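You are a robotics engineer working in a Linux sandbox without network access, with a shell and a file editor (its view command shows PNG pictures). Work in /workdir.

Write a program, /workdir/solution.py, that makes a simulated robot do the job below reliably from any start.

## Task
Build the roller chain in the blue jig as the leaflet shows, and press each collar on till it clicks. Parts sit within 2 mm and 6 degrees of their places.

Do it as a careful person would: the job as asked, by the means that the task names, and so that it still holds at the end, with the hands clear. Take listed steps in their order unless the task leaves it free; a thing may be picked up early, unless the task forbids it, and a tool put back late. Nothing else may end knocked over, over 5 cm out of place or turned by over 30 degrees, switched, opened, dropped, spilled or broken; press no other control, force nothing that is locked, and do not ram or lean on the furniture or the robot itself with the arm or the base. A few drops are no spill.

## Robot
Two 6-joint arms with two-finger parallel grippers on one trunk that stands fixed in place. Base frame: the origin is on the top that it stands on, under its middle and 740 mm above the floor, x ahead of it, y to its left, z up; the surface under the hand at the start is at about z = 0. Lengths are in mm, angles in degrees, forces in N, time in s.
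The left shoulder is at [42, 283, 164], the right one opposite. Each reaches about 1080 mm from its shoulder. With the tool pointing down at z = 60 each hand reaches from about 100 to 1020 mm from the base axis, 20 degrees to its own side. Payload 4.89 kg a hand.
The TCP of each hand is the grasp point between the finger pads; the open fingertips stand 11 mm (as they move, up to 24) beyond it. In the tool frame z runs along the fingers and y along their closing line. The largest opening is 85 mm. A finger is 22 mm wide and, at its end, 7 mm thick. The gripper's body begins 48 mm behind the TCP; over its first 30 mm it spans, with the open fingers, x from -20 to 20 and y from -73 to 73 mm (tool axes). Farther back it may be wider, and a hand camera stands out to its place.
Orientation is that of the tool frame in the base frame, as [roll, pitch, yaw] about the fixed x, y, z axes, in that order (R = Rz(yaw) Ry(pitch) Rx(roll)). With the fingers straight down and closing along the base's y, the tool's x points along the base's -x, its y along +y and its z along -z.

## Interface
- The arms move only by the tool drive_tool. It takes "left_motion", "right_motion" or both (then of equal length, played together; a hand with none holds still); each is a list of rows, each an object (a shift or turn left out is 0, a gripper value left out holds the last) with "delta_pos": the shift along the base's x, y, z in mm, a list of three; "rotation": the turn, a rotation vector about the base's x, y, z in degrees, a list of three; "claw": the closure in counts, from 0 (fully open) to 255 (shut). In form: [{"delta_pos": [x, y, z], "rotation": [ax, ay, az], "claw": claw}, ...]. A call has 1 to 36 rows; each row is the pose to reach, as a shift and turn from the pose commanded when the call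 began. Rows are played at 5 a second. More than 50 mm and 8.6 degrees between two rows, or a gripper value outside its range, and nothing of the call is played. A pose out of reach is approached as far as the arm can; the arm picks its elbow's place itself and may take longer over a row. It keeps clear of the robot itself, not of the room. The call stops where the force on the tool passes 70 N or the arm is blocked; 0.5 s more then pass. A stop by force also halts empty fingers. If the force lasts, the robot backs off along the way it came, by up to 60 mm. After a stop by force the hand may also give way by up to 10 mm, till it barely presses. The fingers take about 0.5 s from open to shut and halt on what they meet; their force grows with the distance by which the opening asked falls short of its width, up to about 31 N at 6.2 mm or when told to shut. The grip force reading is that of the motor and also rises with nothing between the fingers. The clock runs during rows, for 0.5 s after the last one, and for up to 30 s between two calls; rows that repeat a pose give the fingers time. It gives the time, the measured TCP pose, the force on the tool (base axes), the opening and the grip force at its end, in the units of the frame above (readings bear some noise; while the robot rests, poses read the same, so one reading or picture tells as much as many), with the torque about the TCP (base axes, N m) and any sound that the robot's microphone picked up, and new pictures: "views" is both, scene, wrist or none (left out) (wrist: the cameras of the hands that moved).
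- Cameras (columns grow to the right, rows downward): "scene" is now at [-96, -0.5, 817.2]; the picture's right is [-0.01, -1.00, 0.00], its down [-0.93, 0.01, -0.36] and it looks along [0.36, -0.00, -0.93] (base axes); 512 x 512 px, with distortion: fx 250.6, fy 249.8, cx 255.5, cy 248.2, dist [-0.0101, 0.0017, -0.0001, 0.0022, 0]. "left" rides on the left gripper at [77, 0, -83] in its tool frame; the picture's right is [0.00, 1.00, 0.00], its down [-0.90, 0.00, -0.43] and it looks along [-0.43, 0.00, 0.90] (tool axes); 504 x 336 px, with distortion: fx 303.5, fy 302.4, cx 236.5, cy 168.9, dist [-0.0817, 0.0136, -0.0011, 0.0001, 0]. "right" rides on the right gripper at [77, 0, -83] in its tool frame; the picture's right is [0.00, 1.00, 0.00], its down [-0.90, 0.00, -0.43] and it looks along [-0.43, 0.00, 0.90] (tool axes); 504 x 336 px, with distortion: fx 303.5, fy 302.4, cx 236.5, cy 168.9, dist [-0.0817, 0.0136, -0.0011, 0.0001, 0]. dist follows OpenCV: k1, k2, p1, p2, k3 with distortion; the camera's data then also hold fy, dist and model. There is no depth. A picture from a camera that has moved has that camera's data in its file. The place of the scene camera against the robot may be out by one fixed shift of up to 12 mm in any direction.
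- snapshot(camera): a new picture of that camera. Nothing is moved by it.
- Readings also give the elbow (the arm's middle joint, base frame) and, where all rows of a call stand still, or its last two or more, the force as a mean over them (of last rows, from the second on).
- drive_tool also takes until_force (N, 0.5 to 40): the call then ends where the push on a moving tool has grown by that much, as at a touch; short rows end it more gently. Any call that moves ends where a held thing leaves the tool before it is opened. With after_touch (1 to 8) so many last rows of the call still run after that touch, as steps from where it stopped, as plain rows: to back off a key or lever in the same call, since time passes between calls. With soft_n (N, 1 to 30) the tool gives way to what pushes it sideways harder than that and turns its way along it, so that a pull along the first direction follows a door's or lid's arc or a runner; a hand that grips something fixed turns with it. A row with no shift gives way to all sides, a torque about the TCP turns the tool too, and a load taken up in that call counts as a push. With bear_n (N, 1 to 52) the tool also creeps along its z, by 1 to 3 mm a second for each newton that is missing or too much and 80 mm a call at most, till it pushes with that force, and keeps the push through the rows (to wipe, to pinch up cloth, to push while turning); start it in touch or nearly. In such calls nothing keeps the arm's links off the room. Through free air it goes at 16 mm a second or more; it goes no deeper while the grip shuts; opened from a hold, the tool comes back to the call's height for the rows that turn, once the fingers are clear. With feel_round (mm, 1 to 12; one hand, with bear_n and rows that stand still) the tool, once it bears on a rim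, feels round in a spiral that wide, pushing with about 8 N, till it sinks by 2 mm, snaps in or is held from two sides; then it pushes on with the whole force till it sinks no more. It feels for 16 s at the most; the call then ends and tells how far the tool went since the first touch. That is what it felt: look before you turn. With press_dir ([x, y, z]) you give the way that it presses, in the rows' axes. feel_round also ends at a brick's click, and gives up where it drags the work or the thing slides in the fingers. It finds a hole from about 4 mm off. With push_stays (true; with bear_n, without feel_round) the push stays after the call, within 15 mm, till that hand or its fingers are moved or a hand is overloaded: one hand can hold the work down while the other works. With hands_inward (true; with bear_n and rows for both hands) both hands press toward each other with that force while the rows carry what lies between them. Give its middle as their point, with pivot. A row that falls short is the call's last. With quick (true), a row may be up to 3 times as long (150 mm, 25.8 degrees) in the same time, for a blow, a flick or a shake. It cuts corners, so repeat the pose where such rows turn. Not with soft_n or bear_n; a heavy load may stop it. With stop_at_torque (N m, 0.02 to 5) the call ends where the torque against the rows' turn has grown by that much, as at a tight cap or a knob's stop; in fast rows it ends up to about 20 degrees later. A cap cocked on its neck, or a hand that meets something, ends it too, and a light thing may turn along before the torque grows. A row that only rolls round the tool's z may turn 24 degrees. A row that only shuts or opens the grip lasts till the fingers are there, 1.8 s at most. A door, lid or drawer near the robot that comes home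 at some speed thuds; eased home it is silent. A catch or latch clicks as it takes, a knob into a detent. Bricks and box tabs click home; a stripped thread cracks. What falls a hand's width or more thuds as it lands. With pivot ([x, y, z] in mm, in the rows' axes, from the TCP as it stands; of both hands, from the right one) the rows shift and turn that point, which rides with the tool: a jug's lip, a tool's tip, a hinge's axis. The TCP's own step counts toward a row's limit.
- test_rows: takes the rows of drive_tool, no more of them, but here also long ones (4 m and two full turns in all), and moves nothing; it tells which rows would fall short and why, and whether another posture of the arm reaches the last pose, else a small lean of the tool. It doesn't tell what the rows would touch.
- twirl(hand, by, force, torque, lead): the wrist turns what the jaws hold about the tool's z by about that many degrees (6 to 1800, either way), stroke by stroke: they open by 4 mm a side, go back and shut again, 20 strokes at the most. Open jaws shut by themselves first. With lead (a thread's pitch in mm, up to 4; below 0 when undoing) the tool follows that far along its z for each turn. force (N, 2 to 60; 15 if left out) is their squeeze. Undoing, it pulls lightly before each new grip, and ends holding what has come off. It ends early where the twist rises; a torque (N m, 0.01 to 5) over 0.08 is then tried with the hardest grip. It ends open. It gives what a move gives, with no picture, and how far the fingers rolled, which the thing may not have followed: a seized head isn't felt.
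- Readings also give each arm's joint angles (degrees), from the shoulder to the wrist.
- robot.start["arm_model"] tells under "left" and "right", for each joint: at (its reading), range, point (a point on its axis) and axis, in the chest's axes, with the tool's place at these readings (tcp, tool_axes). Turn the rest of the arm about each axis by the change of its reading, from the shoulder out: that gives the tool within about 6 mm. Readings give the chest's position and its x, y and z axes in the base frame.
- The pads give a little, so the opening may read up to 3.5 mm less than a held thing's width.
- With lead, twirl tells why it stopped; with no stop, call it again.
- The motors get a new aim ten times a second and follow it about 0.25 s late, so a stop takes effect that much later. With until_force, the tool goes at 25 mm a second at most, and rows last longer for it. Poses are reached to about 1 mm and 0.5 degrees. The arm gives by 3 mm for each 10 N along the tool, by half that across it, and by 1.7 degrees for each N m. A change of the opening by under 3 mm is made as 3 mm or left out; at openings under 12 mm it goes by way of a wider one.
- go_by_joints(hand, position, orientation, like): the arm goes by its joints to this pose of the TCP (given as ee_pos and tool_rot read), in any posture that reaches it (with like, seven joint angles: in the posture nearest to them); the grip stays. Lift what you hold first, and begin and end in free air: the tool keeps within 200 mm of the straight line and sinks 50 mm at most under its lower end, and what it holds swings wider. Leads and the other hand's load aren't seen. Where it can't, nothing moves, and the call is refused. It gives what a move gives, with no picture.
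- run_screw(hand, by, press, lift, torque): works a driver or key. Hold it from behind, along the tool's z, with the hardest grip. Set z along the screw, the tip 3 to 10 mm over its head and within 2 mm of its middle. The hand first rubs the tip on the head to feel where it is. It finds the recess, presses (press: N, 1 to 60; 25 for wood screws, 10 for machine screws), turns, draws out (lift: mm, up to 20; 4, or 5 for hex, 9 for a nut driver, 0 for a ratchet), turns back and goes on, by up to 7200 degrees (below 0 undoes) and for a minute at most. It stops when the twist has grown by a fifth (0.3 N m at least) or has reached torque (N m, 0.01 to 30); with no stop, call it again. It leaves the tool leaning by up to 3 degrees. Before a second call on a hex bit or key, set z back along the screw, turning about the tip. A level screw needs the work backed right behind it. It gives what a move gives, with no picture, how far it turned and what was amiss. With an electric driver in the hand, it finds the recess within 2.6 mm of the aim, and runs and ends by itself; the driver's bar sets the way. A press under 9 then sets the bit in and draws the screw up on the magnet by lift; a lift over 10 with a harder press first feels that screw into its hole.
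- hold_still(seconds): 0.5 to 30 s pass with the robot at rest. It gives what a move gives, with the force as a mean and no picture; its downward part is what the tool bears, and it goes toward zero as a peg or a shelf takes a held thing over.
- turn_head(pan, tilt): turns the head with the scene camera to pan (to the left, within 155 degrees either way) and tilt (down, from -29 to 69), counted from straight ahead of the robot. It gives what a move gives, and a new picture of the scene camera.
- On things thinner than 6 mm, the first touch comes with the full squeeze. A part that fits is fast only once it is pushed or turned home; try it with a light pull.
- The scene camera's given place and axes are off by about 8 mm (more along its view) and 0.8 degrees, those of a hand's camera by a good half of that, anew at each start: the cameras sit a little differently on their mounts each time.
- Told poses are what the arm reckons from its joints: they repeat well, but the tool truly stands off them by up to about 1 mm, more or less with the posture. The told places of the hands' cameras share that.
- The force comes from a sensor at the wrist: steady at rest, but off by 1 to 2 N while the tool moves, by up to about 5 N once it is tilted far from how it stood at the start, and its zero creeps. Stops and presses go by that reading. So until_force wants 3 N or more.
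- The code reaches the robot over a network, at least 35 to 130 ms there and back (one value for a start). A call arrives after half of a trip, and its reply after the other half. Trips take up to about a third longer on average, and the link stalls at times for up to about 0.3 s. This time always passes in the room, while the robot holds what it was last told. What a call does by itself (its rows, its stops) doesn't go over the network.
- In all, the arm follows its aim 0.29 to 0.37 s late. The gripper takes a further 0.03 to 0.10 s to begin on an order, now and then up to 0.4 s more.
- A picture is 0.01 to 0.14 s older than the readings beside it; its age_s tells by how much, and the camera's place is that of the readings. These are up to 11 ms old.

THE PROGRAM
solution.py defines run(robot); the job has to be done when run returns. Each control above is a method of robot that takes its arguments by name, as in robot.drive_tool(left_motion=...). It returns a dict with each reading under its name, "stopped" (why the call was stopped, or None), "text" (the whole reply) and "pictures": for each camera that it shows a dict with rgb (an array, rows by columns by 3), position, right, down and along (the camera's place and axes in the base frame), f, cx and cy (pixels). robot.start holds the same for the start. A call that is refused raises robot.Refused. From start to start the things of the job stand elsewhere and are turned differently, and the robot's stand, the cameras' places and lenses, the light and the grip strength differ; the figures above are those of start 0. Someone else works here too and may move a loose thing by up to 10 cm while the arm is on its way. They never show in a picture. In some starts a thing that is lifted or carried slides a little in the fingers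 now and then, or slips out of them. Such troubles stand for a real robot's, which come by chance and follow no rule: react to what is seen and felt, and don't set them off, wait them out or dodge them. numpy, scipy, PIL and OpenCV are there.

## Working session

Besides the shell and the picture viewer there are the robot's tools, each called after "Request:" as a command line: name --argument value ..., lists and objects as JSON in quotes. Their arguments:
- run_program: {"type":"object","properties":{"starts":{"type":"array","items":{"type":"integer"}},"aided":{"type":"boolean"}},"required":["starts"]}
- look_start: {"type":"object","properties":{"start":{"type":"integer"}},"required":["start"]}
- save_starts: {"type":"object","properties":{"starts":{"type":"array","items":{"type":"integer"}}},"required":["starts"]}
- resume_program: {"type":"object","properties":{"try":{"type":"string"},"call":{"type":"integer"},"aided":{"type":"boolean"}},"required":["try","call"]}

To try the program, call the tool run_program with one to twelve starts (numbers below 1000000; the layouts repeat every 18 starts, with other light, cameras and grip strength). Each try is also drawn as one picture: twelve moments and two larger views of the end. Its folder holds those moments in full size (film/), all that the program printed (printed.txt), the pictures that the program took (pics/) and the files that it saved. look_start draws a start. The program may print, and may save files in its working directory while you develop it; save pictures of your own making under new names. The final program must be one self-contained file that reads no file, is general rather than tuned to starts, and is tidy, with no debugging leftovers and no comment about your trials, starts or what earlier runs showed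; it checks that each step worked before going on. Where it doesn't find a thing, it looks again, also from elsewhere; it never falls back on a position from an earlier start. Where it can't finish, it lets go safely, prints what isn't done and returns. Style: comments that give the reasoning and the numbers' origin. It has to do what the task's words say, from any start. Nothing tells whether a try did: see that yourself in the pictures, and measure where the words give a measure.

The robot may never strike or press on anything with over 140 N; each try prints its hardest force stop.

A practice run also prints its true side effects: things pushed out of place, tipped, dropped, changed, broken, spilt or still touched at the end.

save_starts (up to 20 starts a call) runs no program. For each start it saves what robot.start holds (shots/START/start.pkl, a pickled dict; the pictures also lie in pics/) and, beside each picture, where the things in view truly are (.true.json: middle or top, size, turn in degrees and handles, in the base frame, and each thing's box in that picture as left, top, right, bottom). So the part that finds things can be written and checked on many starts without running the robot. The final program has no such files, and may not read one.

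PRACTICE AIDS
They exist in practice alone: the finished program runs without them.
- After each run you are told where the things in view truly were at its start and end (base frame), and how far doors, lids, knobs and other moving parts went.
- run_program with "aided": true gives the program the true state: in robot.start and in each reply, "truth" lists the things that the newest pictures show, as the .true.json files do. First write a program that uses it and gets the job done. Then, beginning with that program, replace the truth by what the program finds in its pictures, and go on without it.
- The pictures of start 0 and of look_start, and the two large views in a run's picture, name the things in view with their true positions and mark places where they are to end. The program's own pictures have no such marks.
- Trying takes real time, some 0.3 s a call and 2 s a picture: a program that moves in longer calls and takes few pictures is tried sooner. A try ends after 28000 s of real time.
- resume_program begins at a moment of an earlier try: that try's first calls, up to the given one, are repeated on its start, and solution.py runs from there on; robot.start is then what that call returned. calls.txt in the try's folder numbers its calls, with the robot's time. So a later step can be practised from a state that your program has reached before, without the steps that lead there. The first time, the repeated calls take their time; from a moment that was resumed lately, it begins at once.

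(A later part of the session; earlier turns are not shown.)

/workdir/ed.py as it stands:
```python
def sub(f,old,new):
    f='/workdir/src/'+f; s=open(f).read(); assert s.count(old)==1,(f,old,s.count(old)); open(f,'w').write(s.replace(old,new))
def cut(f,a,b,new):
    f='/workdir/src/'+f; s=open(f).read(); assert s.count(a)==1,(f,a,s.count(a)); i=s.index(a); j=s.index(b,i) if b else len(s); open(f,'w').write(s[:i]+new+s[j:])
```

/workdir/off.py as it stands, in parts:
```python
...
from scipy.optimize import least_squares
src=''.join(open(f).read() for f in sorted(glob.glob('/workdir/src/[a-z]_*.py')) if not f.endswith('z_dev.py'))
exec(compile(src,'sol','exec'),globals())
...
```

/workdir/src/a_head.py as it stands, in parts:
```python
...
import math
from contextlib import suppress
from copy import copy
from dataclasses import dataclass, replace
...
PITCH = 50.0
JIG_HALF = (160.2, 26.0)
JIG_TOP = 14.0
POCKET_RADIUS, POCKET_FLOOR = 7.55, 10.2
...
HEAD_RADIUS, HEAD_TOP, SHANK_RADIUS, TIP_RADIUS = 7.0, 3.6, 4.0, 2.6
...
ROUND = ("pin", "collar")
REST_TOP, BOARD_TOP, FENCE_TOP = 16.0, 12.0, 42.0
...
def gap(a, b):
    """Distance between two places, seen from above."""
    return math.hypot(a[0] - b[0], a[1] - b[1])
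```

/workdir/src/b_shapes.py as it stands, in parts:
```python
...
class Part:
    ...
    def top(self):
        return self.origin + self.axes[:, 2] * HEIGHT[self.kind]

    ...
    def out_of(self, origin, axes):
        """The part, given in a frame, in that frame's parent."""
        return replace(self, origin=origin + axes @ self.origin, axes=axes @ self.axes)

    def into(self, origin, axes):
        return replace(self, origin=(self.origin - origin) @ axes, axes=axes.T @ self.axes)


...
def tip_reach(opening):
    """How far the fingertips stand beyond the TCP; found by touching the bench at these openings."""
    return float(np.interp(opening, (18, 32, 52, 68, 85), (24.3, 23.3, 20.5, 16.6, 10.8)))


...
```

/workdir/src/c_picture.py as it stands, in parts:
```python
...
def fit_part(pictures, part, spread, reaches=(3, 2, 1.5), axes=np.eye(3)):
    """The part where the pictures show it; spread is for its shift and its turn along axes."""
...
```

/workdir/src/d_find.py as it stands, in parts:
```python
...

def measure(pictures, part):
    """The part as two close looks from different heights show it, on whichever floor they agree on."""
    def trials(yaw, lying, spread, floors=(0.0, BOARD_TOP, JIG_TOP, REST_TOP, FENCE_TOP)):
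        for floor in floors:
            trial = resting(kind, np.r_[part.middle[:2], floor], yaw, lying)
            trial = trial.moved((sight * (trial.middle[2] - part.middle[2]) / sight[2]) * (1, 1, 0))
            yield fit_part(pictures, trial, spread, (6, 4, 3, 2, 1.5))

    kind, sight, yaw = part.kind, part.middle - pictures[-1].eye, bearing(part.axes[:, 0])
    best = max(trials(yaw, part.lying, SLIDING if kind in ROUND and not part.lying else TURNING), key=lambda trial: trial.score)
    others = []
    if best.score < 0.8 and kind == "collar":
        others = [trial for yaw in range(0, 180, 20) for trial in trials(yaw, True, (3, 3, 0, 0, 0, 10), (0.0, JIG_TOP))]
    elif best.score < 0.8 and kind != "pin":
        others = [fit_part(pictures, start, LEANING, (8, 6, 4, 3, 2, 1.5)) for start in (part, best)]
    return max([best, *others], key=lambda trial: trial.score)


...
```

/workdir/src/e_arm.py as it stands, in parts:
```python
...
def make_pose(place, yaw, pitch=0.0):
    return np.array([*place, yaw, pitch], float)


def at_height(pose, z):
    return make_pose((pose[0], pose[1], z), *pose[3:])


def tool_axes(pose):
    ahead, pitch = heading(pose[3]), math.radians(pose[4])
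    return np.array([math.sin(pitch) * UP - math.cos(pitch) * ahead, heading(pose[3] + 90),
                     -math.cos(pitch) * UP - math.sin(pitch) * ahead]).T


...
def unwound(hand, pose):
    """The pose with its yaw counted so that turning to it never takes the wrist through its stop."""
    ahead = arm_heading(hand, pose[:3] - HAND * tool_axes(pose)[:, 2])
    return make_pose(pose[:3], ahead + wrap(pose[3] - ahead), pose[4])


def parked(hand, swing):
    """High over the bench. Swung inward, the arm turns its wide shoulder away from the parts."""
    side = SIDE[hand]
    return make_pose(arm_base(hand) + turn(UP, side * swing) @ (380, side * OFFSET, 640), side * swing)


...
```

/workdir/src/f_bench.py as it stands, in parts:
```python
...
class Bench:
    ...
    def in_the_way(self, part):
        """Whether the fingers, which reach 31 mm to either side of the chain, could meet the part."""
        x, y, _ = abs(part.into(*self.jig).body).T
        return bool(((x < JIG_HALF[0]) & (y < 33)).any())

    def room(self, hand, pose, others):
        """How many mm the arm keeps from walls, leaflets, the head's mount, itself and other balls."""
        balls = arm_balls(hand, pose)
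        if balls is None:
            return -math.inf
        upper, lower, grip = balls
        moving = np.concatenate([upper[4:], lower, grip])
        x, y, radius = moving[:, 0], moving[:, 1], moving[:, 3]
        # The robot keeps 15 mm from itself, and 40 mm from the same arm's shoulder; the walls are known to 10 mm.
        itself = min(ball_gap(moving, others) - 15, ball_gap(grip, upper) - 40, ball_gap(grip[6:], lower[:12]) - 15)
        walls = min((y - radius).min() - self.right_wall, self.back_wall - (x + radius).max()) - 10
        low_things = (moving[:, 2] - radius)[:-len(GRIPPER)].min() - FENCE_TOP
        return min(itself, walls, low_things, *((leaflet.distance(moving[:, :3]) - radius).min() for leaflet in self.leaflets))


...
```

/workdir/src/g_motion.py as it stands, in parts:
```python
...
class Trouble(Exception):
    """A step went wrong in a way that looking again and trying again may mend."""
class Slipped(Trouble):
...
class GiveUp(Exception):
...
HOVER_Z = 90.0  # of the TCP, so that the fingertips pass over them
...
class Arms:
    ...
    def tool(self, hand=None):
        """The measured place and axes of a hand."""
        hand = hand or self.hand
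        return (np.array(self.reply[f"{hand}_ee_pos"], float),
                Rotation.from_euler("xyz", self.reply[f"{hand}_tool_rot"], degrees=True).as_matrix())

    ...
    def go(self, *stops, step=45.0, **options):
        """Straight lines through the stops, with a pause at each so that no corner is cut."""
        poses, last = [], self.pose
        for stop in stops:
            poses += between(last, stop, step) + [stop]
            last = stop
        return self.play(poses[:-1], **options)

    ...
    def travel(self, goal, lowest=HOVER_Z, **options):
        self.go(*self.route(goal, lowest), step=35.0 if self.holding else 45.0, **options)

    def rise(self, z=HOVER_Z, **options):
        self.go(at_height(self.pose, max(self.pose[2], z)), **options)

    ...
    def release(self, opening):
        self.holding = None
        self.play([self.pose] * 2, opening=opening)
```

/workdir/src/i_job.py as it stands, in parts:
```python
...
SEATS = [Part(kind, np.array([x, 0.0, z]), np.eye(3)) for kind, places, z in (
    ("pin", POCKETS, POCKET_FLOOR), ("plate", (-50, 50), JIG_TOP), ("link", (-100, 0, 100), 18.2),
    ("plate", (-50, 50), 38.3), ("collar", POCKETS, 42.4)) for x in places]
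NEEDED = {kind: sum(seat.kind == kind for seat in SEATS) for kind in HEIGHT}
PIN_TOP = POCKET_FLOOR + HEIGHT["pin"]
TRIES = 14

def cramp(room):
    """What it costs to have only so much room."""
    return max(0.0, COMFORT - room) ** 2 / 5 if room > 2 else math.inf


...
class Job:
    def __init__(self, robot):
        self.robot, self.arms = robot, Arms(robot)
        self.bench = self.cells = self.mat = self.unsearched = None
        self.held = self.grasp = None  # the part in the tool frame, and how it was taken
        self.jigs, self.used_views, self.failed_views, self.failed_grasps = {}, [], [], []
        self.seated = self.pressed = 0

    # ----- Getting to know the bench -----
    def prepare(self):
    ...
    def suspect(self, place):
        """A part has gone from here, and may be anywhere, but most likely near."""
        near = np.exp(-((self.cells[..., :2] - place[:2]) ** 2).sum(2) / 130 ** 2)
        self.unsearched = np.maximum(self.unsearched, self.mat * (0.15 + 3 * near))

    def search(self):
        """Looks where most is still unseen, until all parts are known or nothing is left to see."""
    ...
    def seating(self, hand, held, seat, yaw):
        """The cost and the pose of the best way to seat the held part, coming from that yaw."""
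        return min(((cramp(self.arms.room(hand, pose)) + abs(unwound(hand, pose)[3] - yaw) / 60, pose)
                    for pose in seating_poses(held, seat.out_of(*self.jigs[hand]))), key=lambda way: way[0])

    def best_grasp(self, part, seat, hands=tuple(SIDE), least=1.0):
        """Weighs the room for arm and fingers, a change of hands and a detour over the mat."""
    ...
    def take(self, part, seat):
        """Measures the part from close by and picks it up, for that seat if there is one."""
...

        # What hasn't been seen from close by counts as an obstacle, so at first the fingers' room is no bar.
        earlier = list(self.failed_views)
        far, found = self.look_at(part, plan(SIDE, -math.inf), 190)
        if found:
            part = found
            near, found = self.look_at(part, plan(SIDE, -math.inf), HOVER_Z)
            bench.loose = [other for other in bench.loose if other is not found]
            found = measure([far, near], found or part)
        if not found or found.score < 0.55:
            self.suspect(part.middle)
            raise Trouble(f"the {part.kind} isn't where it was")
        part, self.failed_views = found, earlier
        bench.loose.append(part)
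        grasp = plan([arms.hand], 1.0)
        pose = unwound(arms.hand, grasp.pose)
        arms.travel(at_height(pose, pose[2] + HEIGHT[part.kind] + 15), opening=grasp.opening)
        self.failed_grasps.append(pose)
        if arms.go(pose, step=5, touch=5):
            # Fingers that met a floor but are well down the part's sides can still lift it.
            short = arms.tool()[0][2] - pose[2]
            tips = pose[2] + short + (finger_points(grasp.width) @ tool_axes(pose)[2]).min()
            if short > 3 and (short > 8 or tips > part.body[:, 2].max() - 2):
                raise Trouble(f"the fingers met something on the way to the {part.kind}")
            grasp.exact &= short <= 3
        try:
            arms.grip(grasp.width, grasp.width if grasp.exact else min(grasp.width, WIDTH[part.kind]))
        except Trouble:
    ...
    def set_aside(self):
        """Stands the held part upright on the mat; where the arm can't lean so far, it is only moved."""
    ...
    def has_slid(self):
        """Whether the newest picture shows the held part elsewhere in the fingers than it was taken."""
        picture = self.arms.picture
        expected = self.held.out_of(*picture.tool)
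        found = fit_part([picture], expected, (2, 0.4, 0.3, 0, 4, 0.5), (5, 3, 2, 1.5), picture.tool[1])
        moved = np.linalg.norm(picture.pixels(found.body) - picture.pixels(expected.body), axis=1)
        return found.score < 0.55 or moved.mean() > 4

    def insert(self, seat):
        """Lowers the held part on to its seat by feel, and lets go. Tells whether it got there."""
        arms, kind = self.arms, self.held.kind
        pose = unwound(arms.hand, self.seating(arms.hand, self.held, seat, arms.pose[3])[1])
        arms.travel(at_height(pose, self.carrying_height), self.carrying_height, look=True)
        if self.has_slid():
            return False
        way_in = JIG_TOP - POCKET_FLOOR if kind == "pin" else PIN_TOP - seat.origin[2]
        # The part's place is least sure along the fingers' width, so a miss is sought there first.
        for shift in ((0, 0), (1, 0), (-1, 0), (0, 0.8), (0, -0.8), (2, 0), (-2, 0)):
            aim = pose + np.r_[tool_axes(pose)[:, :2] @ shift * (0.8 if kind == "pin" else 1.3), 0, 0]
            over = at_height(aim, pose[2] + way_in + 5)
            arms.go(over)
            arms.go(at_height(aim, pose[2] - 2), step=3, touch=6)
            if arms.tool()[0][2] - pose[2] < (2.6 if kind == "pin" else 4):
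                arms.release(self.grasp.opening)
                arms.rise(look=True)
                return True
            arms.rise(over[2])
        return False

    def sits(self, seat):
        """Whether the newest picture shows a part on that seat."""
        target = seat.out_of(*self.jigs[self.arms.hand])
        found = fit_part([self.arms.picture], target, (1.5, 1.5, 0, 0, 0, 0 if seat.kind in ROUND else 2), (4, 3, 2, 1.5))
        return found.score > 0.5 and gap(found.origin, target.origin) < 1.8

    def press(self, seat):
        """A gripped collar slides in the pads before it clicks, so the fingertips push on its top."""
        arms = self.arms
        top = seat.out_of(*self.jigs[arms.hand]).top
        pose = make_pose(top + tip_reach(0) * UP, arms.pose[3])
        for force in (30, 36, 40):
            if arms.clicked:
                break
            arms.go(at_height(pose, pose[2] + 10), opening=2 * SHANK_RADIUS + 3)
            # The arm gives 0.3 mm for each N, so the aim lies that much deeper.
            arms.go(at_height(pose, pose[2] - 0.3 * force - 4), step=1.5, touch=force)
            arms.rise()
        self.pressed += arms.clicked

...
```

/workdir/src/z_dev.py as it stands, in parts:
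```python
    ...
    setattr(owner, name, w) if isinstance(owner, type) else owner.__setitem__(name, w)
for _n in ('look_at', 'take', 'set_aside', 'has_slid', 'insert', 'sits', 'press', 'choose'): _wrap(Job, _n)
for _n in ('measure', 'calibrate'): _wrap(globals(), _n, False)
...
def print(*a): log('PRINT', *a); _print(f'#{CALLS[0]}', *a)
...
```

```bash
cd /workdir && python3 - <<'EOF'
from ed import *
cut('i_job.py','    def insert(self, seat):',None,'''    def insert(self, seat):
        """Lowers the held part on to its seat by feel and lets go, unless it has slid or won't go on."""
        arms, kind = self.arms, self.held.kind
        pose = unwound(arms.hand, self.seating(arms.hand, self.held, seat, arms.pose[3])[1])
        way_in = JIG_TOP - POCKET_FLOOR if kind == "pin" else PIN_TOP - seat.origin[2]
        arms.clicked = False
        try:
            arms.travel(at_height(pose, self.carrying_height), self.carrying_height, look=True)
            if self.has_slid():
                raise Trouble(f"the {kind} has slid in the fingers")
            # The part's place is least sure along the fingers' width, so a miss is sought there first.
            for shift in ((0, 0), (1, 0), (-1, 0), (0, 0.8), (0, -0.8), (2, 0), (-2, 0)):
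                aim = pose + np.r_[tool_axes(pose)[:, :2] @ shift * (0.8 if kind == "pin" else 1.3), 0, 0]
                over = at_height(aim, pose[2] + way_in + 5)
                arms.go(over)
                arms.go(at_height(aim, pose[2] - 2), step=3, touch=6)
                # A pin that missed stands 3.8 mm higher, on the pocket's rim; the others 12 mm or more.
                if arms.tool()[0][2] - pose[2] < (2.6 if kind == "pin" else 4):
                    break
                arms.rise(over[2])
            else:
                raise Trouble(f"the {kind} wouldn't go on to its seat")
            arms.release(self.grasp.opening)
        except Slipped:
            # Lost over its seat, it may have dropped on to it.
            if gap(arms.pose, pose) > 30:
                raise
            self.shaken = True
        arms.rise()
        arms.go(at_height(pose, HOVER_Z), opening=self.grasp.opening, look=True)
        if not self.sits(seat):
            raise Slipped(f"the {kind} isn't on its seat")
        self.set_filled([*self.filled, seat])

    def sits(self, seat):
        """Whether the newest picture shows a part on that seat."""
        target = seat.out_of(*self.jigs[self.arms.hand])
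        found = fit_part([self.arms.picture], target, (1.5, 1.5, 0, 0, 0, 0 if seat.kind in ROUND else 2), (4, 3, 2, 1.5))
        return found.score > 0.5 and gap(found.origin, target.origin) < 1.8

    def set_filled(self, seats):
        self.filled, self.bench.built = seats, [seat.out_of(*self.bench.jig) for seat in seats]

    def over(self, seat):
        """A roomy pose over a seat for the working hand, turned as little as need be."""
        arms = self.arms
        place = seat.out_of(*self.jigs[arms.hand]).origin
        poses = [unwound(arms.hand, make_pose((*place[:2], HOVER_Z), arms.pose[3] + turned)) for turned in range(0, 360, 30)]
        return min(poses, key=lambda pose: cramp(arms.room(arms.hand, pose)) + abs(pose[3] - arms.pose[3]) / 30)

    def check_pins(self):
        """A falling part may have knocked over a pin that no plate holds yet."""
        for seat in self.filled:
            held = any(other.kind == "plate" and gap(other.origin, seat.origin) < PITCH for other in self.filled)
            if seat.kind == "pin" and not held:
                self.arms.travel(self.over(seat), opening=85, look=True)
                if not self.sits(seat):
                    self.set_filled([other for other in self.filled if other is not seat])
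                    self.suspect(self.arms.pose)
        self.shaken = False

    def press(self, seat):
        """A gripped collar slides in the pads before it clicks, so the fingertips push on its top."""
        arms = self.arms
        pose = at_height(self.over(seat), seat.top[2] + tip_reach(0))
        # Collars click at about 21 N; 40 N is the most that a touch may be set to.
        for force in (30, 36, 40):
            if arms.clicked:
                break
            arms.travel(at_height(pose, pose[2] + 10), opening=2 * SHANK_RADIUS + 3)
            # The arm gives 0.3 mm for each N, so the aim lies that much deeper.
            arms.go(at_height(pose, pose[2] - 0.3 * force - 4), step=1.5, touch=force)
            arms.rise()
        self.clicks[seat] = arms.clicked

    # ----- The steps -----

    def handiest(self, parts, seat):
        def cost(part):
            grasp = self.best_grasp(part, seat, least=-math.inf)
            return grasp.cost + gap(part.middle, self.arms.pose) / 40 + 200 * (1 - part.score) if grasp else math.inf
        return min(parts, key=cost)

    def work_on(self, seat):
        """Does the next thing that this seat needs."""
        arms, bench = self.arms, self.bench
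        if arms.holding:
            return self.set_aside()
        if seat in self.filled:
            return self.press(seat)
        self.search()
        if not any(part.kind == seat.kind for part in bench.loose):
            self.unsearched = 1.0 * self.mat
            self.search()
        blocking = [part for part in bench.loose if bench.in_the_way(part)]
        parts = [part for part in bench.loose if part.kind == seat.kind]
        if blocking:
            self.take(self.handiest(blocking, None), None)
        elif self.shaken:
            self.check_pins()
        elif parts:
            self.take(self.handiest(parts, seat), seat)
            if self.grasp.exact:
                self.insert(seat)
        else:
            raise GiveUp(f"no {seat.kind} was found")

    def build(self):
        """Works on the first seat of the leaflet that isn't done, until none is left."""
        tries = Counter()
        while seat := next((seat for seat in SEATS if seat not in (self.clicks if seat.kind == "collar" else self.filled)), None):
            tries[seat] += 1
            if tries[seat] > TRIES:
                raise GiveUp(f"a {seat.kind} couldn't be put in")
            try:
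                self.work_on(seat)
            except Trouble as trouble:
                print(f"Trying again, as {trouble}.")
                if isinstance(trouble, Slipped):
                    self.suspect(self.arms.pose)
                    self.shaken |= gap(self.arms.pose, self.bench.jig[0]) < 200
                with suppress(Trouble):
                    self.arms.rise()

    def finish(self):
        """Puts down what is still held, if need be right where the hand is, and parks."""
        arms = self.arms
        with suppress(Trouble):
            if arms.holding:
                self.set_aside()
        with suppress(Trouble):
            if arms.holding:
                arms.go(at_height(arms.pose, 10), step=4, touch=4)
        with suppress(Trouble):
            if arms.holding:
                arms.release(self.grasp.opening)
            arms.rise()
            if self.bench:
                arms.travel(parked(arms.hand, 0))


def run(robot):
    job = Job(robot)
    try:
        job.prepare()
        job.build()
    except (GiveUp, Trouble) as reason:
        print(f"Not done: {reason}.")
    job.finish()
    print(f"{len(job.filled)} of {len(SEATS)} parts are in, and {sum(job.clicks.values())} of {NEEDED['collar']} collars clicked.")
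''')
sub('i_job.py','''        self.seated = self.pressed = 0
''','''        self.filled, self.clicks = [], {}  # seats, and for each collar that was pressed whether it clicked
        self.shaken = False  # something has fallen near the jig
''')
sub('i_job.py','TRIES = 14','TRIES = 30  # steps for one seat, which include clearing the jig and standing parts up')
sub('a_head.py','from contextlib import suppress\n','from collections import Counter\nfrom contextlib import suppress\n')
sub('i_job.py','''        if arms.go(pose, step=5, touch=5):
''','''        # A floor that was only estimated is felt for.
        if arms.go(at_height(pose, pose[2] - 5 * (part.floor > 1 and not grasp.exact)), step=5, touch=5):
''')
sub('i_job.py','''            found = measure([far, near], found or part)
''','''            found = measure([far, near], found or part, bench.floors(part))
''')
sub('d_find.py','''def measure(pictures, part):
    """The part as two close looks from different heights show it, on whichever floor they agree on."""
    def trials(yaw, lying, spread, floors=(0.0, BOARD_TOP, JIG_TOP, REST_TOP, FENCE_TOP)):
''','''def measure(pictures, part, floors):
    """The part as two close looks from different heights show it, on whichever floor they agree on."""
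    def trials(yaw, lying, spread):
''')
sub('d_find.py','''(3, 3, 0, 0, 0, 10), (0.0, JIG_TOP))]''','''(3, 3, 0, 0, 0, 10))]''')
sub('f_bench.py','''    def room(self, hand, pose, others):''','''    def floors(self, part):
        """The heights at which a part that was seen there may rest."""
        x, y, _ = abs(part.into(*self.jig).middle)
        if x < JIG_HALF[0] + 10 and y < JIG_HALF[1] + 10:
            return {0.0, JIG_TOP, *(round(other.top[2], 1) for other in self.built if other.kind not in ROUND)}
        return {0.0, BOARD_TOP, REST_TOP, FENCE_TOP}

    def room(self, hand, pose, others):''')
sub('z_dev.py',"'press', 'choose')","'press', 'handiest', 'check_pins')")
EOF
grep -h "^#.* press" runs/012_*/log.txt | wc -l; grep -h "heard: snap\|heard.*snap" runs/012_*/log.txt | cut -c1-120 | head -30; ./mk.sh
```

```text
19
   #210 t581 l n18 [265.5, -115.5, 74.9] y-90 w10.8 F[-1.3, 4.6, 28.8]   heard: snap
   #223 t612 l n18 [265.8, -65.5, 75.0] y-150 w11.2 F[-1.2, 3.4, 29.7]   heard: snap
   #246 t670 l n18 [265.5, -15.3, 75.7] y-60 w10.8 F[0.3, 0.4, 3.1] TOUCH  heard: snap
   #259 t700 l n18 [265.4, 34.5, 75.8] y-60 w10.4 F[-0.4, 0.7, 2.7] TOUCH  heard: snap
   #210 t557 l n18 [266.1, -216.3, 75.0] y-90 w11.2 F[-2.4, 2.1, 26.4]   heard: snap
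   #223 t588 l n18 [266.3, -166.0, 75.0] y0 w11.2 F[-3.0, 2.2, 27.1]   heard: snap
   #236 t618 l n18 [265.6, -116.2, 75.7] y0 w10.8 F[-1.1, 0.5, 2.3] TOUCH  heard: snap
   #212 t554 l n18 [266.4, -165.9, 74.6] y-90 w10.8 F[-0.5, 3.5, 27.5]   heard: snap
   #163 t452 r n18 [264.9, -113.7, 75.4] y150 w10.8 F[-0.9, -0.6, 3.1] TOUCH  heard: snap
   #182 t512 r n18 [264.9, -63.5, 75.4] y90 w10.8 F[-0.8, -0.4, 2.0] TOUCH  heard: snap
   #199 t556 l n18 [265.2, -14.4, 75.4] y0 w10.8 F[0.2, 0.5, 2.5] TOUCH  heard: snap
   #221 t606 l n18 [265.4, 35.8, 75.4] y0 w10.8 F[-0.3, 0.6, 3.1] TOUCH  heard: snap
   #199 t599 l n18 [215.3, -116.3, 75.2] y-90 w11.2 F[-2.3, 3.8, 28.5]   heard: snap
   #212 t631 l n18 [215.4, -65.7, 75.5] y-150 w10.9 F[-0.4, -0.1, 2.6] TOUCH  heard: snap
   #233 t682 l n18 [215.4, -15.9, 75.7] y-120 w6.4 F[-0.6, 0.1, 3.9] TOUCH  heard: snap
   #161 t464 l n18 [265.5, -116.0, 75.5] y-90 w10.8 F[-0.1, -0.2, 2.2] TOUCH  heard: snap
   #174 t494 l n18 [265.5, -66.2, 75.7] y-90 w10.8 F[0.2, -0.2, 2.8] TOUCH  heard: snap
   #196 t545 l n18 [265.7, -15.8, 75.5] y-90 w10.8 F[-0.3, 0.1, 2.5] TOUCH  heard: snap
   #218 t596 l n18 [265.6, 34.7, 75.4] y-90 w10.8 F[0.8, -0.4, 1.6] TOUCH  heard: snap
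1773 solution.py
```

```bash
cd /workdir; ls; wc -l src/*.py; cat mk.sh lg.sh
```

```text
__pycache__
cal1.py
cal_left.npy
cal_right.npy
collect2.py
data.py
ed.py
exp1.py
exp2.py
lg.sh
lib0.py
lib1.py
meas.py
mech.py
mk.sh
mont.py
o1.txt
o2.txt
off.py
pics
pv.py
runs
shots
solution.py
src
src_bak1
src_bak2
start0
stats.pkl
survey.pkl
t.py
t10.py
t11.py
t12.py
t13.py
t14.py
t15.py
t16.py
t17.py
t18.py
t19.py
t2.py
t20.py
t21.py
t22.py
t3.py
t4.py
t5.py
t6.py
t7.py
t8.py
t9.py
v
   68 src/a_head.py
  130 src/b_shapes.py
  222 src/c_picture.py
   68 src/collect.py
  246 src/d_find.py
  117 src/e_arm.py
  189 src/f_bench.py
  179 src/g_motion.py
  121 src/h_grasp.py
  433 src/i_job.py
   68 src/z_dev.py
 1841 total
#!/bin/bash
cd /workdir
if [ "$1" = final ]; then cat $(ls src/[a-y]_*.py) > solution.py; else cat src/[a-z]_*.py > solution.py; fi
python3 -m py_compile solution.py && wc -l solution.py
#!/bin/bash
# lg.sh run from to [width]
awk -v a=$2 -v b=$3 '{ if (match($0,/^ *#[0-9]+/)) { s=substr($0,RSTART,RLENGTH); gsub(/[ #]/,"",s); n=s+0 } if (n>=a && n<=b) print }' /workdir/runs/$1/log.txt | sed -E 's/ \(the readings.*//; s/; the commanded.*//; s/ l0 / /g; s/\.0([],])/\1/g; s/ +$//' | cut -c1-${4:-190}
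```

```bash
cd /workdir; cat src/i_job.py
```

```text
# ---------------------------------------------------------------------------------------------
# The job
# ---------------------------------------------------------------------------------------------

# The leaflet's steps, as each part's seat in the jig's frame.
SEATS = [Part(kind, np.array([x, 0.0, z]), np.eye(3)) for kind, places, z in (
    ("pin", POCKETS, POCKET_FLOOR), ("plate", (-50, 50), JIG_TOP), ("link", (-100, 0, 100), 18.2),
    ("plate", (-50, 50), 38.3), ("collar", POCKETS, 42.4)) for x in places]
NEEDED = {kind: sum(seat.kind == kind for seat in SEATS) for kind in HEIGHT}
PIN_TOP = POCKET_FLOOR + HEIGHT["pin"]
TRIES = 30  # steps for one seat, which include clearing the jig and standing parts up


def cramp(room):
    """What it costs to have only so much room."""
    return max(0.0, COMFORT - room) ** 2 / 5 if room > 2 else math.inf


def like(pose, others, distance, angle):
    """How many of the other poses are within that distance and that yaw of this one."""
    return sum(np.linalg.norm(pose[:3] - other[:3]) < distance and abs(wrap(pose[3] - other[3])) < angle for other in others)


class Job:
    def __init__(self, robot):
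        self.robot, self.arms = robot, Arms(robot)
        self.bench = self.cells = self.mat = self.unsearched = None
        self.held = self.grasp = None  # the part in the tool frame, and how it was taken
        self.jigs, self.used_views, self.failed_views, self.failed_grasps = {}, [], [], []
        self.filled, self.clicks = [], {}  # seats, and for each collar that was pressed whether it clicked
        self.shaken = False  # something has fallen near the jig

    # ----- Getting to know the bench -----

    def prepare(self):
        arms = self.arms
        arms.wake()
        scene, jig = self.find_jig()
        self.bench = arms.bench = Bench(scene, jig)
        # The left arm goes first: it has no wall beside it, and the wall's place isn't yet sure.
        arms.swing("right", IDLE_SWING)
        arms.hand = "left"
        pictures = self.calibrate(jig)
        align(scene, self.jigs["left"])
        self.bench = arms.bench = Bench(scene, self.jigs["left"])
        self.cells = self.bench.points[::8, ::8]
        x, y = self.cells[..., 0], self.cells[..., 1]
        # Parts may lie anywhere on the mat before the leaflets, even just inside the fence.
        self.mat = (x > 10) & (x < 580) & (y < self.bench.jig[0][1] + 430)
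        for leaflet in self.bench.leaflets:
            self.mat &= leaflet.distance(self.cells) > 0
        self.unsearched = 1.0 * self.mat
        for picture in pictures:
            self.note(picture)
        arms.use("right")
        for picture in self.calibrate(self.jigs["left"]):
            self.note(picture)

    def find_jig(self):
        pan, tilt = self.robot.start["head pan, tilt"]
        for looks in ((), (pan - 20, tilt - 8), (pan + 20, tilt - 8), (0, 50)):
            reply = self.robot.turn_head(pan=looks[0], tilt=looks[1]) if looks else self.robot.snapshot(camera="scene")
            scene = Picture(reply["pictures"]["scene"], Camera())
            jig = find_jig(scene, (50, -600), (600, 400))
            if jig:
                return scene, jig
        raise GiveUp("the jig wasn't found")

    def calibrate(self, jig):
        """Looks at the jig from three sides, and from places far apart along it, which fixes its yaw."""
        arms, hand = self.arms, self.arms.hand
        side, pictures = SIDE[hand], []
        views = ((20, 0, 200, 0), (0, -130 * side, 110, 0), (0, 130 * side, 110, 0), (0, 40 * side, 110, 90 * side),
                 (0, 0, 110, -90 * side))
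        for lift in (0, 30):
            for x, y, z, yaw in views:
                nearby = (make_pose(jig[0] + (x + dx, y + dy * side, z + lift), yaw + turned)
                          for dx, dy, turned in sorted(product((0, 25, 50), range(0, 201, 25), (0, 20, -20)),
                                                       key=lambda shift: np.abs(shift).sum()))
                view = next((pose for pose in nearby if arms.room(hand, pose) > 20), None)
                if view is not None:
                    arms.travel(view, lowest=110, look=True)
                    pictures.append(arms.picture)
            if len(pictures) >= 3:
                self.jigs[hand], agreement = calibrate(pictures, jig)
                if agreement > 0.7:
                    return pictures
        raise GiveUp(f"the {hand} hand's camera couldn't be calibrated on the jig")

    def view_quality(self, pose):
        """How well each cell shows from a pose: best a little ahead of the point under the camera."""
        best = pose[:3] - 10 * heading(pose[3])
        return np.exp(-((self.cells[..., :2] - best[:2]) ** 2).sum(2) / (0.85 * pose[2]) ** 2)

    def note(self, picture, close_to=None):
        seen, bare = self.bench.note(picture, close_to)
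        empty = cv2.erode(bare.astype(np.uint8), disc(6))[::8, ::8] > 0
        quality = self.view_quality(pose_of(*picture.tool))
        self.unsearched *= np.where(empty, 0, 1 - quality * np.where(seen[::8, ::8], 0.9, 0.3))

    def suspect(self, place):
        """A part has gone from here, and may be anywhere, but most likely near."""
        near = np.exp(-((self.cells[..., :2] - place[:2]) ** 2).sum(2) / 130 ** 2)
        self.unsearched = np.maximum(self.unsearched, self.mat * (0.15 + 3 * near))

    def search(self):
        """Looks where most is still unseen, until all parts are known or nothing is left to see."""
        arms, bench = self.arms, self.bench
        while any(bench.count(kind) < needed for kind, needed in NEEDED.items()):
            views = []
            for x, y, yaw in product((120, 190, 260, 330, 400, 460), self.cells[0, ::4, 1], range(0, 360, 45)):
                pose = make_pose((x, y, 220), yaw)
                ahead = (self.cells - pose[:3]) @ heading(yaw)
                gain = (self.unsearched * self.view_quality(pose) * (ahead > -85)).sum()
                gain *= 0.3 ** like(pose, self.used_views, 40, 30)
                for hand in SIDE:
                    way = gap(pose, arms.pose) + 2 * abs(unwound(hand, pose)[3] - arms.pose[3]) if hand == arms.hand else 3000
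                    if gain > 2:
                        views.append((gain / (1500 + way), hand, pose))
            views.sort(key=lambda view: -view[0])
            hand, pose = next(((hand, pose) for _, hand, pose in views if arms.room(hand, pose) > 20), (None, None))
            if hand is None:
                return
            self.used_views.append(pose)
            arms.use(hand)
            arms.travel(pose, opening=85, look=True)
            self.note(arms.picture)

    # ----- Taking a part -----

    def seating(self, hand, held, seat, yaw):
        """The cost and the pose of the best way to seat the held part, coming from that yaw."""
        return min(((cramp(self.arms.room(hand, pose)) + abs(unwound(hand, pose)[3] - yaw) / 60, pose)
                    for pose in seating_poses(held, seat.out_of(*self.jigs[hand]))), key=lambda way: way[0])

    def best_grasp(self, part, seat, hands=tuple(SIDE), least=1.0):
        """Weighs the room for arm and fingers, a change of hands and a detour over the mat."""
        arms, relief = self.arms, Relief(self.bench, part.middle, part)
        options = []
        for grasp in grasps_of(part):
            room = relief.room(grasp.pose, grasp.opening)
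            if room < least:
                continue
            grasp.cost += 2 * max(0.0, 8 - max(room, 0)) ** 1.5
            grasp.cost += 30 * like(grasp.pose, self.failed_grasps, 15, 25)
            for hand in hands:
                turning = abs(unwound(hand, grasp.pose)[3] - arms.pose[3]) / 30 if hand == arms.hand else 25
                options.append(replace(grasp, hand=hand, cost=grasp.cost + turning))
        best = None
        for grasp in sorted(options, key=lambda grasp: grasp.cost):
            if best and grasp.cost > best.cost:
                break
            grasp.cost += cramp(min(arms.room(grasp.hand, at_height(grasp.pose, z)) for z in (grasp.pose[2], 70, 120)))
            if grasp.cost < (best.cost if best else math.inf) and seat:
                held = part.into(grasp.pose[:3], tool_axes(grasp.pose))
                extra = self.seating(grasp.hand, held, seat, unwound(grasp.hand, grasp.pose)[3])[0] if grasp.exact else math.inf
                grasp.exact, grasp.cost = extra < 80, grasp.cost + min(extra, 80)
            if grasp.cost < (best.cost if best else math.inf):
                best = grasp
        return best

    def look_at(self, part, grasp, z):
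        """A close look, from as nearly over the grasp as room and a clear sight allow.

        Gives the picture, and the part if it is found in it.
        """
        arms, bench = self.arms, self.bench
        arms.use(grasp.hand)
        relief, best = Relief(bench, part.middle, part), (math.inf, None)
        aside, lower = (0, 20, -20, 45, -45, 70, -70), (0, -40) if z > HOVER_Z + 40 else (0, 30)
        offsets = np.array(list(product(aside, aside, lower, range(-180, 180, 30), {0, grasp.pose[4]})))
        for offset in sorted(offsets, key=lambda offset: abs(offset).sum()):
            pose, cost = make_pose((*part.middle[:2], z), grasp.pose[3]) + offset, abs(offset).sum() / 10
            if cost < best[0]:
                cost += cramp(arms.room(grasp.hand, pose)) + 20 * like(pose, self.failed_views, 50, 50)
            if cost < best[0]:
                view = bench.overviews[-1].foreseen((pose[:3], tool_axes(pose)), grasp.opening)
                cost += 80 * (relief.hidden(part, view.eye) + 1 - view.shows(part.body, border=15).mean())
                best = (cost, pose) if cost < best[0] else best
        if best[1] is None:
            raise Trouble(f"there is no room to look at the {part.kind}")
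        arms.travel(best[1], opening=grasp.opening, look=True)
        self.failed_views.append(best[1])
        picture = arms.picture
        self.note(picture, close_to=part.middle)
        again = [other for other in bench.loose if other.kind == part.kind and gap(other.middle, part.middle) < 25]
        return picture, min(again, key=lambda other: gap(other.middle, part.middle), default=None)

    def take(self, part, seat):
        """Measures the part from close by and picks it up, for that seat if there is one."""
        arms, bench = self.arms, self.bench

        def plan(hands, least):
            grasp = self.best_grasp(part, seat, hands, least)
            if grasp is None:
                part.score = 0
                raise Trouble(f"there is no room to take the {part.kind}")
            return grasp

        # What hasn't been seen from close by counts as an obstacle, so at first the fingers' room is no bar.
        earlier = list(self.failed_views)
        far, found = self.look_at(part, plan(SIDE, -math.inf), 190)
        if found:
            part = found
            near, found = self.look_at(part, plan(SIDE, -math.inf), HOVER_Z)
            bench.loose = [other for other in bench.loose if other is not found]
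            found = measure([far, near], found or part, bench.floors(part))
        if not found or found.score < 0.55:
            self.suspect(part.middle)
            raise Trouble(f"the {part.kind} isn't where it was")
        part, self.failed_views = found, earlier
        bench.loose.append(part)
        grasp = plan([arms.hand], 1.0)
        pose = unwound(arms.hand, grasp.pose)
        arms.travel(at_height(pose, pose[2] + HEIGHT[part.kind] + 15), opening=grasp.opening)
        self.failed_grasps.append(pose)
        # A floor that was only estimated is felt for.
        if arms.go(at_height(pose, pose[2] - 5 * (part.floor > 1 and not grasp.exact)), step=5, touch=5):
            # Fingers that met a floor but are well down the part's sides can still lift it.
            short = arms.tool()[0][2] - pose[2]
            tips = pose[2] + short + (finger_points(grasp.width) @ tool_axes(pose)[2]).min()
            if short > 3 and (short > 8 or tips > part.body[:, 2].max() - 2):
                raise Trouble(f"the fingers met something on the way to the {part.kind}")
            grasp.exact &= short <= 3
        try:
            arms.grip(grasp.width, grasp.width if grasp.exact else min(grasp.width, WIDTH[part.kind]))
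        except Trouble:
            arms.release(grasp.opening)
            raise
        self.failed_grasps.pop()
        bench.loose.remove(part)
        self.held, self.grasp = squared(part.into(*arms.tool())), grasp

    # ----- Putting it down -----

    @property
    def carrying_height(self):
        return max(HOVER_Z, CLEAR_Z + np.linalg.norm(self.held.body[:, ::2], axis=1).max()
                   if abs(self.grasp.pose[4]) > 10 else CLEAR_Z + self.held.body[:, 2].max())

    def free_place(self, pitch):
        """The nearest pose that stands the held part on free mat, where the left arm reaches it well."""
        arms, bench, level = self.arms, self.bench, hanging(self.held, pitch)
        fingers = finger_points(arms.width) @ tool_axes(make_pose((0, 0, 0), 0, pitch))[2]
        height = -min(level.floor, fingers.min())
        space = cv2.distanceTransform(bench.bare.astype(np.uint8), cv2.DIST_L2, 5)[::8, ::8] * bench.CELL
        for other in bench.loose:
            space = np.minimum(space, np.linalg.norm(self.cells[..., None, :2] - other.body[::4, :2], axis=3).min(2))
        space -= 0 if level.kind in ROUND else PITCH / 2
        costs = np.linalg.norm(self.cells - arms.pose[:3] * (1, 1, 0), axis=2) + 12 * np.maximum(0, 55 - space)
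        for spot in self.cells[space > 25][np.argsort(costs[space > 25])]:
            if min(arms.room("left", make_pose(spot + 30 * UP, yaw)) for yaw in (0, -90)) < COMFORT:
                continue
            poses = [unwound(arms.hand, make_pose(spot + height * UP - turn(UP, yaw) @ (level.middle * (1, 1, 0)), yaw, pitch))
                     for yaw in arms.pose[3] + np.arange(0, 360, 20)]
            poses = [pose for pose in poses if min(arms.room(arms.hand, at_height(pose, z)) for z in (height, 120)) > 18]
            relief = Relief(bench, spot) if poses else None
            poses = [pose for pose in poses if relief.room(pose, self.grasp.opening) > 6]
            if poses:
                return min(poses, key=lambda pose: abs(pose[3] - arms.pose[3]))
        return None

    def set_aside(self):
        """Stands the held part upright on the mat; where the arm can't lean so far, it is only moved."""
        arms, pitch = self.arms, float(np.clip(upright_pitch(self.held), *PITCH_RANGE))
        pose = next((pose for pose in map(self.free_place, (pitch, 0.8 * pitch, 0.0)) if pose is not None), None)
        if pose is None:
            raise Trouble("there is no free place on the mat")
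        arms.travel(at_height(pose, pose[2] + 14), self.carrying_height)
        arms.go(at_height(pose, pose[2] - 8), step=2.5, touch=4)
        part = self.held.out_of(*arms.tool())
        self.bench.loose.append(resting(part.kind, part.middle * (1, 1, 0), bearing(part.axes[:, 0])))
        arms.release(self.grasp.opening)
        arms.rise()

    def has_slid(self):
        """Whether the newest picture shows the held part elsewhere in the fingers than it was taken."""
        picture = self.arms.picture
        expected = self.held.out_of(*picture.tool)
        found = fit_part([picture], expected, (2, 0.4, 0.3, 0, 4, 0.5), (5, 3, 2, 1.5), picture.tool[1])
        moved = np.linalg.norm(picture.pixels(found.body) - picture.pixels(expected.body), axis=1)
        return found.score < 0.55 or moved.mean() > 4

    def insert(self, seat):
        """Lowers the held part on to its seat by feel and lets go, unless it has slid or won't go on."""
        arms, kind = self.arms, self.held.kind
        pose = unwound(arms.hand, self.seating(arms.hand, self.held, seat, arms.pose[3])[1])
        way_in = JIG_TOP - POCKET_FLOOR if kind == "pin" else PIN_TOP - seat.origin[2]
        arms.clicked = False
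        try:
            arms.travel(at_height(pose, self.carrying_height), self.carrying_height, look=True)
            if self.has_slid():
                raise Trouble(f"the {kind} has slid in the fingers")
            # The part's place is least sure along the fingers' width, so a miss is sought there first.
            for shift in ((0, 0), (1, 0), (-1, 0), (0, 0.8), (0, -0.8), (2, 0), (-2, 0)):
                aim = pose + np.r_[tool_axes(pose)[:, :2] @ shift * (0.8 if kind == "pin" else 1.3), 0, 0]
                over = at_height(aim, pose[2] + way_in + 5)
                arms.go(over)
                arms.go(at_height(aim, pose[2] - 2), step=3, touch=6)
                # A pin that missed stands 3.8 mm higher, on the pocket's rim; the others 12 mm or more.
                if arms.tool()[0][2] - pose[2] < (2.6 if kind == "pin" else 4):
                    break
                arms.rise(over[2])
            else:
                raise Trouble(f"the {kind} wouldn't go on to its seat")
            arms.release(self.grasp.opening)
        except Slipped:
            # Lost over its seat, it may have dropped on to it.
            if gap(arms.pose, pose) > 30:
                raise
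            self.shaken = True
        arms.rise()
        arms.go(at_height(pose, HOVER_Z), opening=self.grasp.opening, look=True)
        if not self.sits(seat):
            raise Slipped(f"the {kind} isn't on its seat")
        self.set_filled([*self.filled, seat])

    def sits(self, seat):
        """Whether the newest picture shows a part on that seat."""
        target = seat.out_of(*self.jigs[self.arms.hand])
        found = fit_part([self.arms.picture], target, (1.5, 1.5, 0, 0, 0, 0 if seat.kind in ROUND else 2), (4, 3, 2, 1.5))
        return found.score > 0.5 and gap(found.origin, target.origin) < 1.8

    def set_filled(self, seats):
        self.filled, self.bench.built = seats, [seat.out_of(*self.bench.jig) for seat in seats]

    def over(self, seat):
        """A roomy pose over a seat for the working hand, turned as little as need be."""
        arms = self.arms
        place = seat.out_of(*self.jigs[arms.hand]).origin
        poses = [unwound(arms.hand, make_pose((*place[:2], HOVER_Z), arms.pose[3] + turned)) for turned in range(0, 360, 30)]
        return min(poses, key=lambda pose: cramp(arms.room(arms.hand, pose)) + abs(pose[3] - arms.pose[3]) / 30)

    def check_pins(self):
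        """A falling part may have knocked over a pin that no plate holds yet."""
        for seat in self.filled:
            held = any(other.kind == "plate" and gap(other.origin, seat.origin) < PITCH for other in self.filled)
            if seat.kind == "pin" and not held:
                self.arms.travel(self.over(seat), opening=85, look=True)
                if not self.sits(seat):
                    self.set_filled([other for other in self.filled if other is not seat])
                    self.suspect(self.arms.pose)
        self.shaken = False

    def press(self, seat):
        """A gripped collar slides in the pads before it clicks, so the fingertips push on its top."""
        arms = self.arms
        pose = at_height(self.over(seat), seat.top[2] + tip_reach(0))
        # Collars click at about 21 N; 40 N is the most that a touch may be set to.
        for force in (30, 36, 40):
            if arms.clicked:
                break
            arms.travel(at_height(pose, pose[2] + 10), opening=2 * SHANK_RADIUS + 3)
            # The arm gives 0.3 mm for each N, so the aim lies that much deeper.
            arms.go(at_height(pose, pose[2] - 0.3 * force - 4), step=1.5, touch=force)
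            arms.rise()
        self.clicks[seat] = arms.clicked

    # ----- The steps -----

    def handiest(self, parts, seat):
        def cost(part):
            grasp = self.best_grasp(part, seat, least=-math.inf)
            return grasp.cost + gap(part.middle, self.arms.pose) / 40 + 200 * (1 - part.score) if grasp else math.inf
        return min(parts, key=cost)

    def work_on(self, seat):
        """Does the next thing that this seat needs."""
        arms, bench = self.arms, self.bench
        if arms.holding:
            return self.set_aside()
        if seat in self.filled:
            return self.press(seat)
        self.search()
        if not any(part.kind == seat.kind for part in bench.loose):
            self.unsearched = 1.0 * self.mat
            self.search()
        blocking = [part for part in bench.loose if bench.in_the_way(part)]
        parts = [part for part in bench.loose if part.kind == seat.kind]
        if blocking:
            self.take(self.handiest(blocking, None), None)
        elif self.shaken:
            self.check_pins()
        elif parts:
            self.take(self.handiest(parts, seat), seat)
            if self.grasp.exact:
                self.insert(seat)
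        else:
            raise GiveUp(f"no {seat.kind} was found")

    def build(self):
        """Works on the first seat of the leaflet that isn't done, until none is left."""
        tries = Counter()
        while seat := next((seat for seat in SEATS if seat not in (self.clicks if seat.kind == "collar" else self.filled)), None):
            tries[seat] += 1
            if tries[seat] > TRIES:
                raise GiveUp(f"a {seat.kind} couldn't be put in")
            try:
                self.work_on(seat)
            except Trouble as trouble:
                print(f"Trying again, as {trouble}.")
                if isinstance(trouble, Slipped):
                    self.suspect(self.arms.pose)
                    self.shaken |= gap(self.arms.pose, self.bench.jig[0]) < 200
                with suppress(Trouble):
                    self.arms.rise()

    def finish(self):
        """Puts down what is still held, if need be right where the hand is, and parks."""
        arms = self.arms
        with suppress(Trouble):
            if arms.holding:
                self.set_aside()
        with suppress(Trouble):
            if arms.holding:
                arms.go(at_height(arms.pose, 10), step=4, touch=4)
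        with suppress(Trouble):
            if arms.holding:
                arms.release(self.grasp.opening)
            arms.rise()
            if self.bench:
                arms.travel(parked(arms.hand, 0))


def run(robot):
    job = Job(robot)
    try:
        job.prepare()
        job.build()
    except (GiveUp, Trouble) as reason:
        print(f"Not done: {reason}.")
    job.finish()
    print(f"{len(job.filled)} of {len(SEATS)} parts are in, and {sum(job.clicks.values())} of {NEEDED['collar']} collars clicked.")
```

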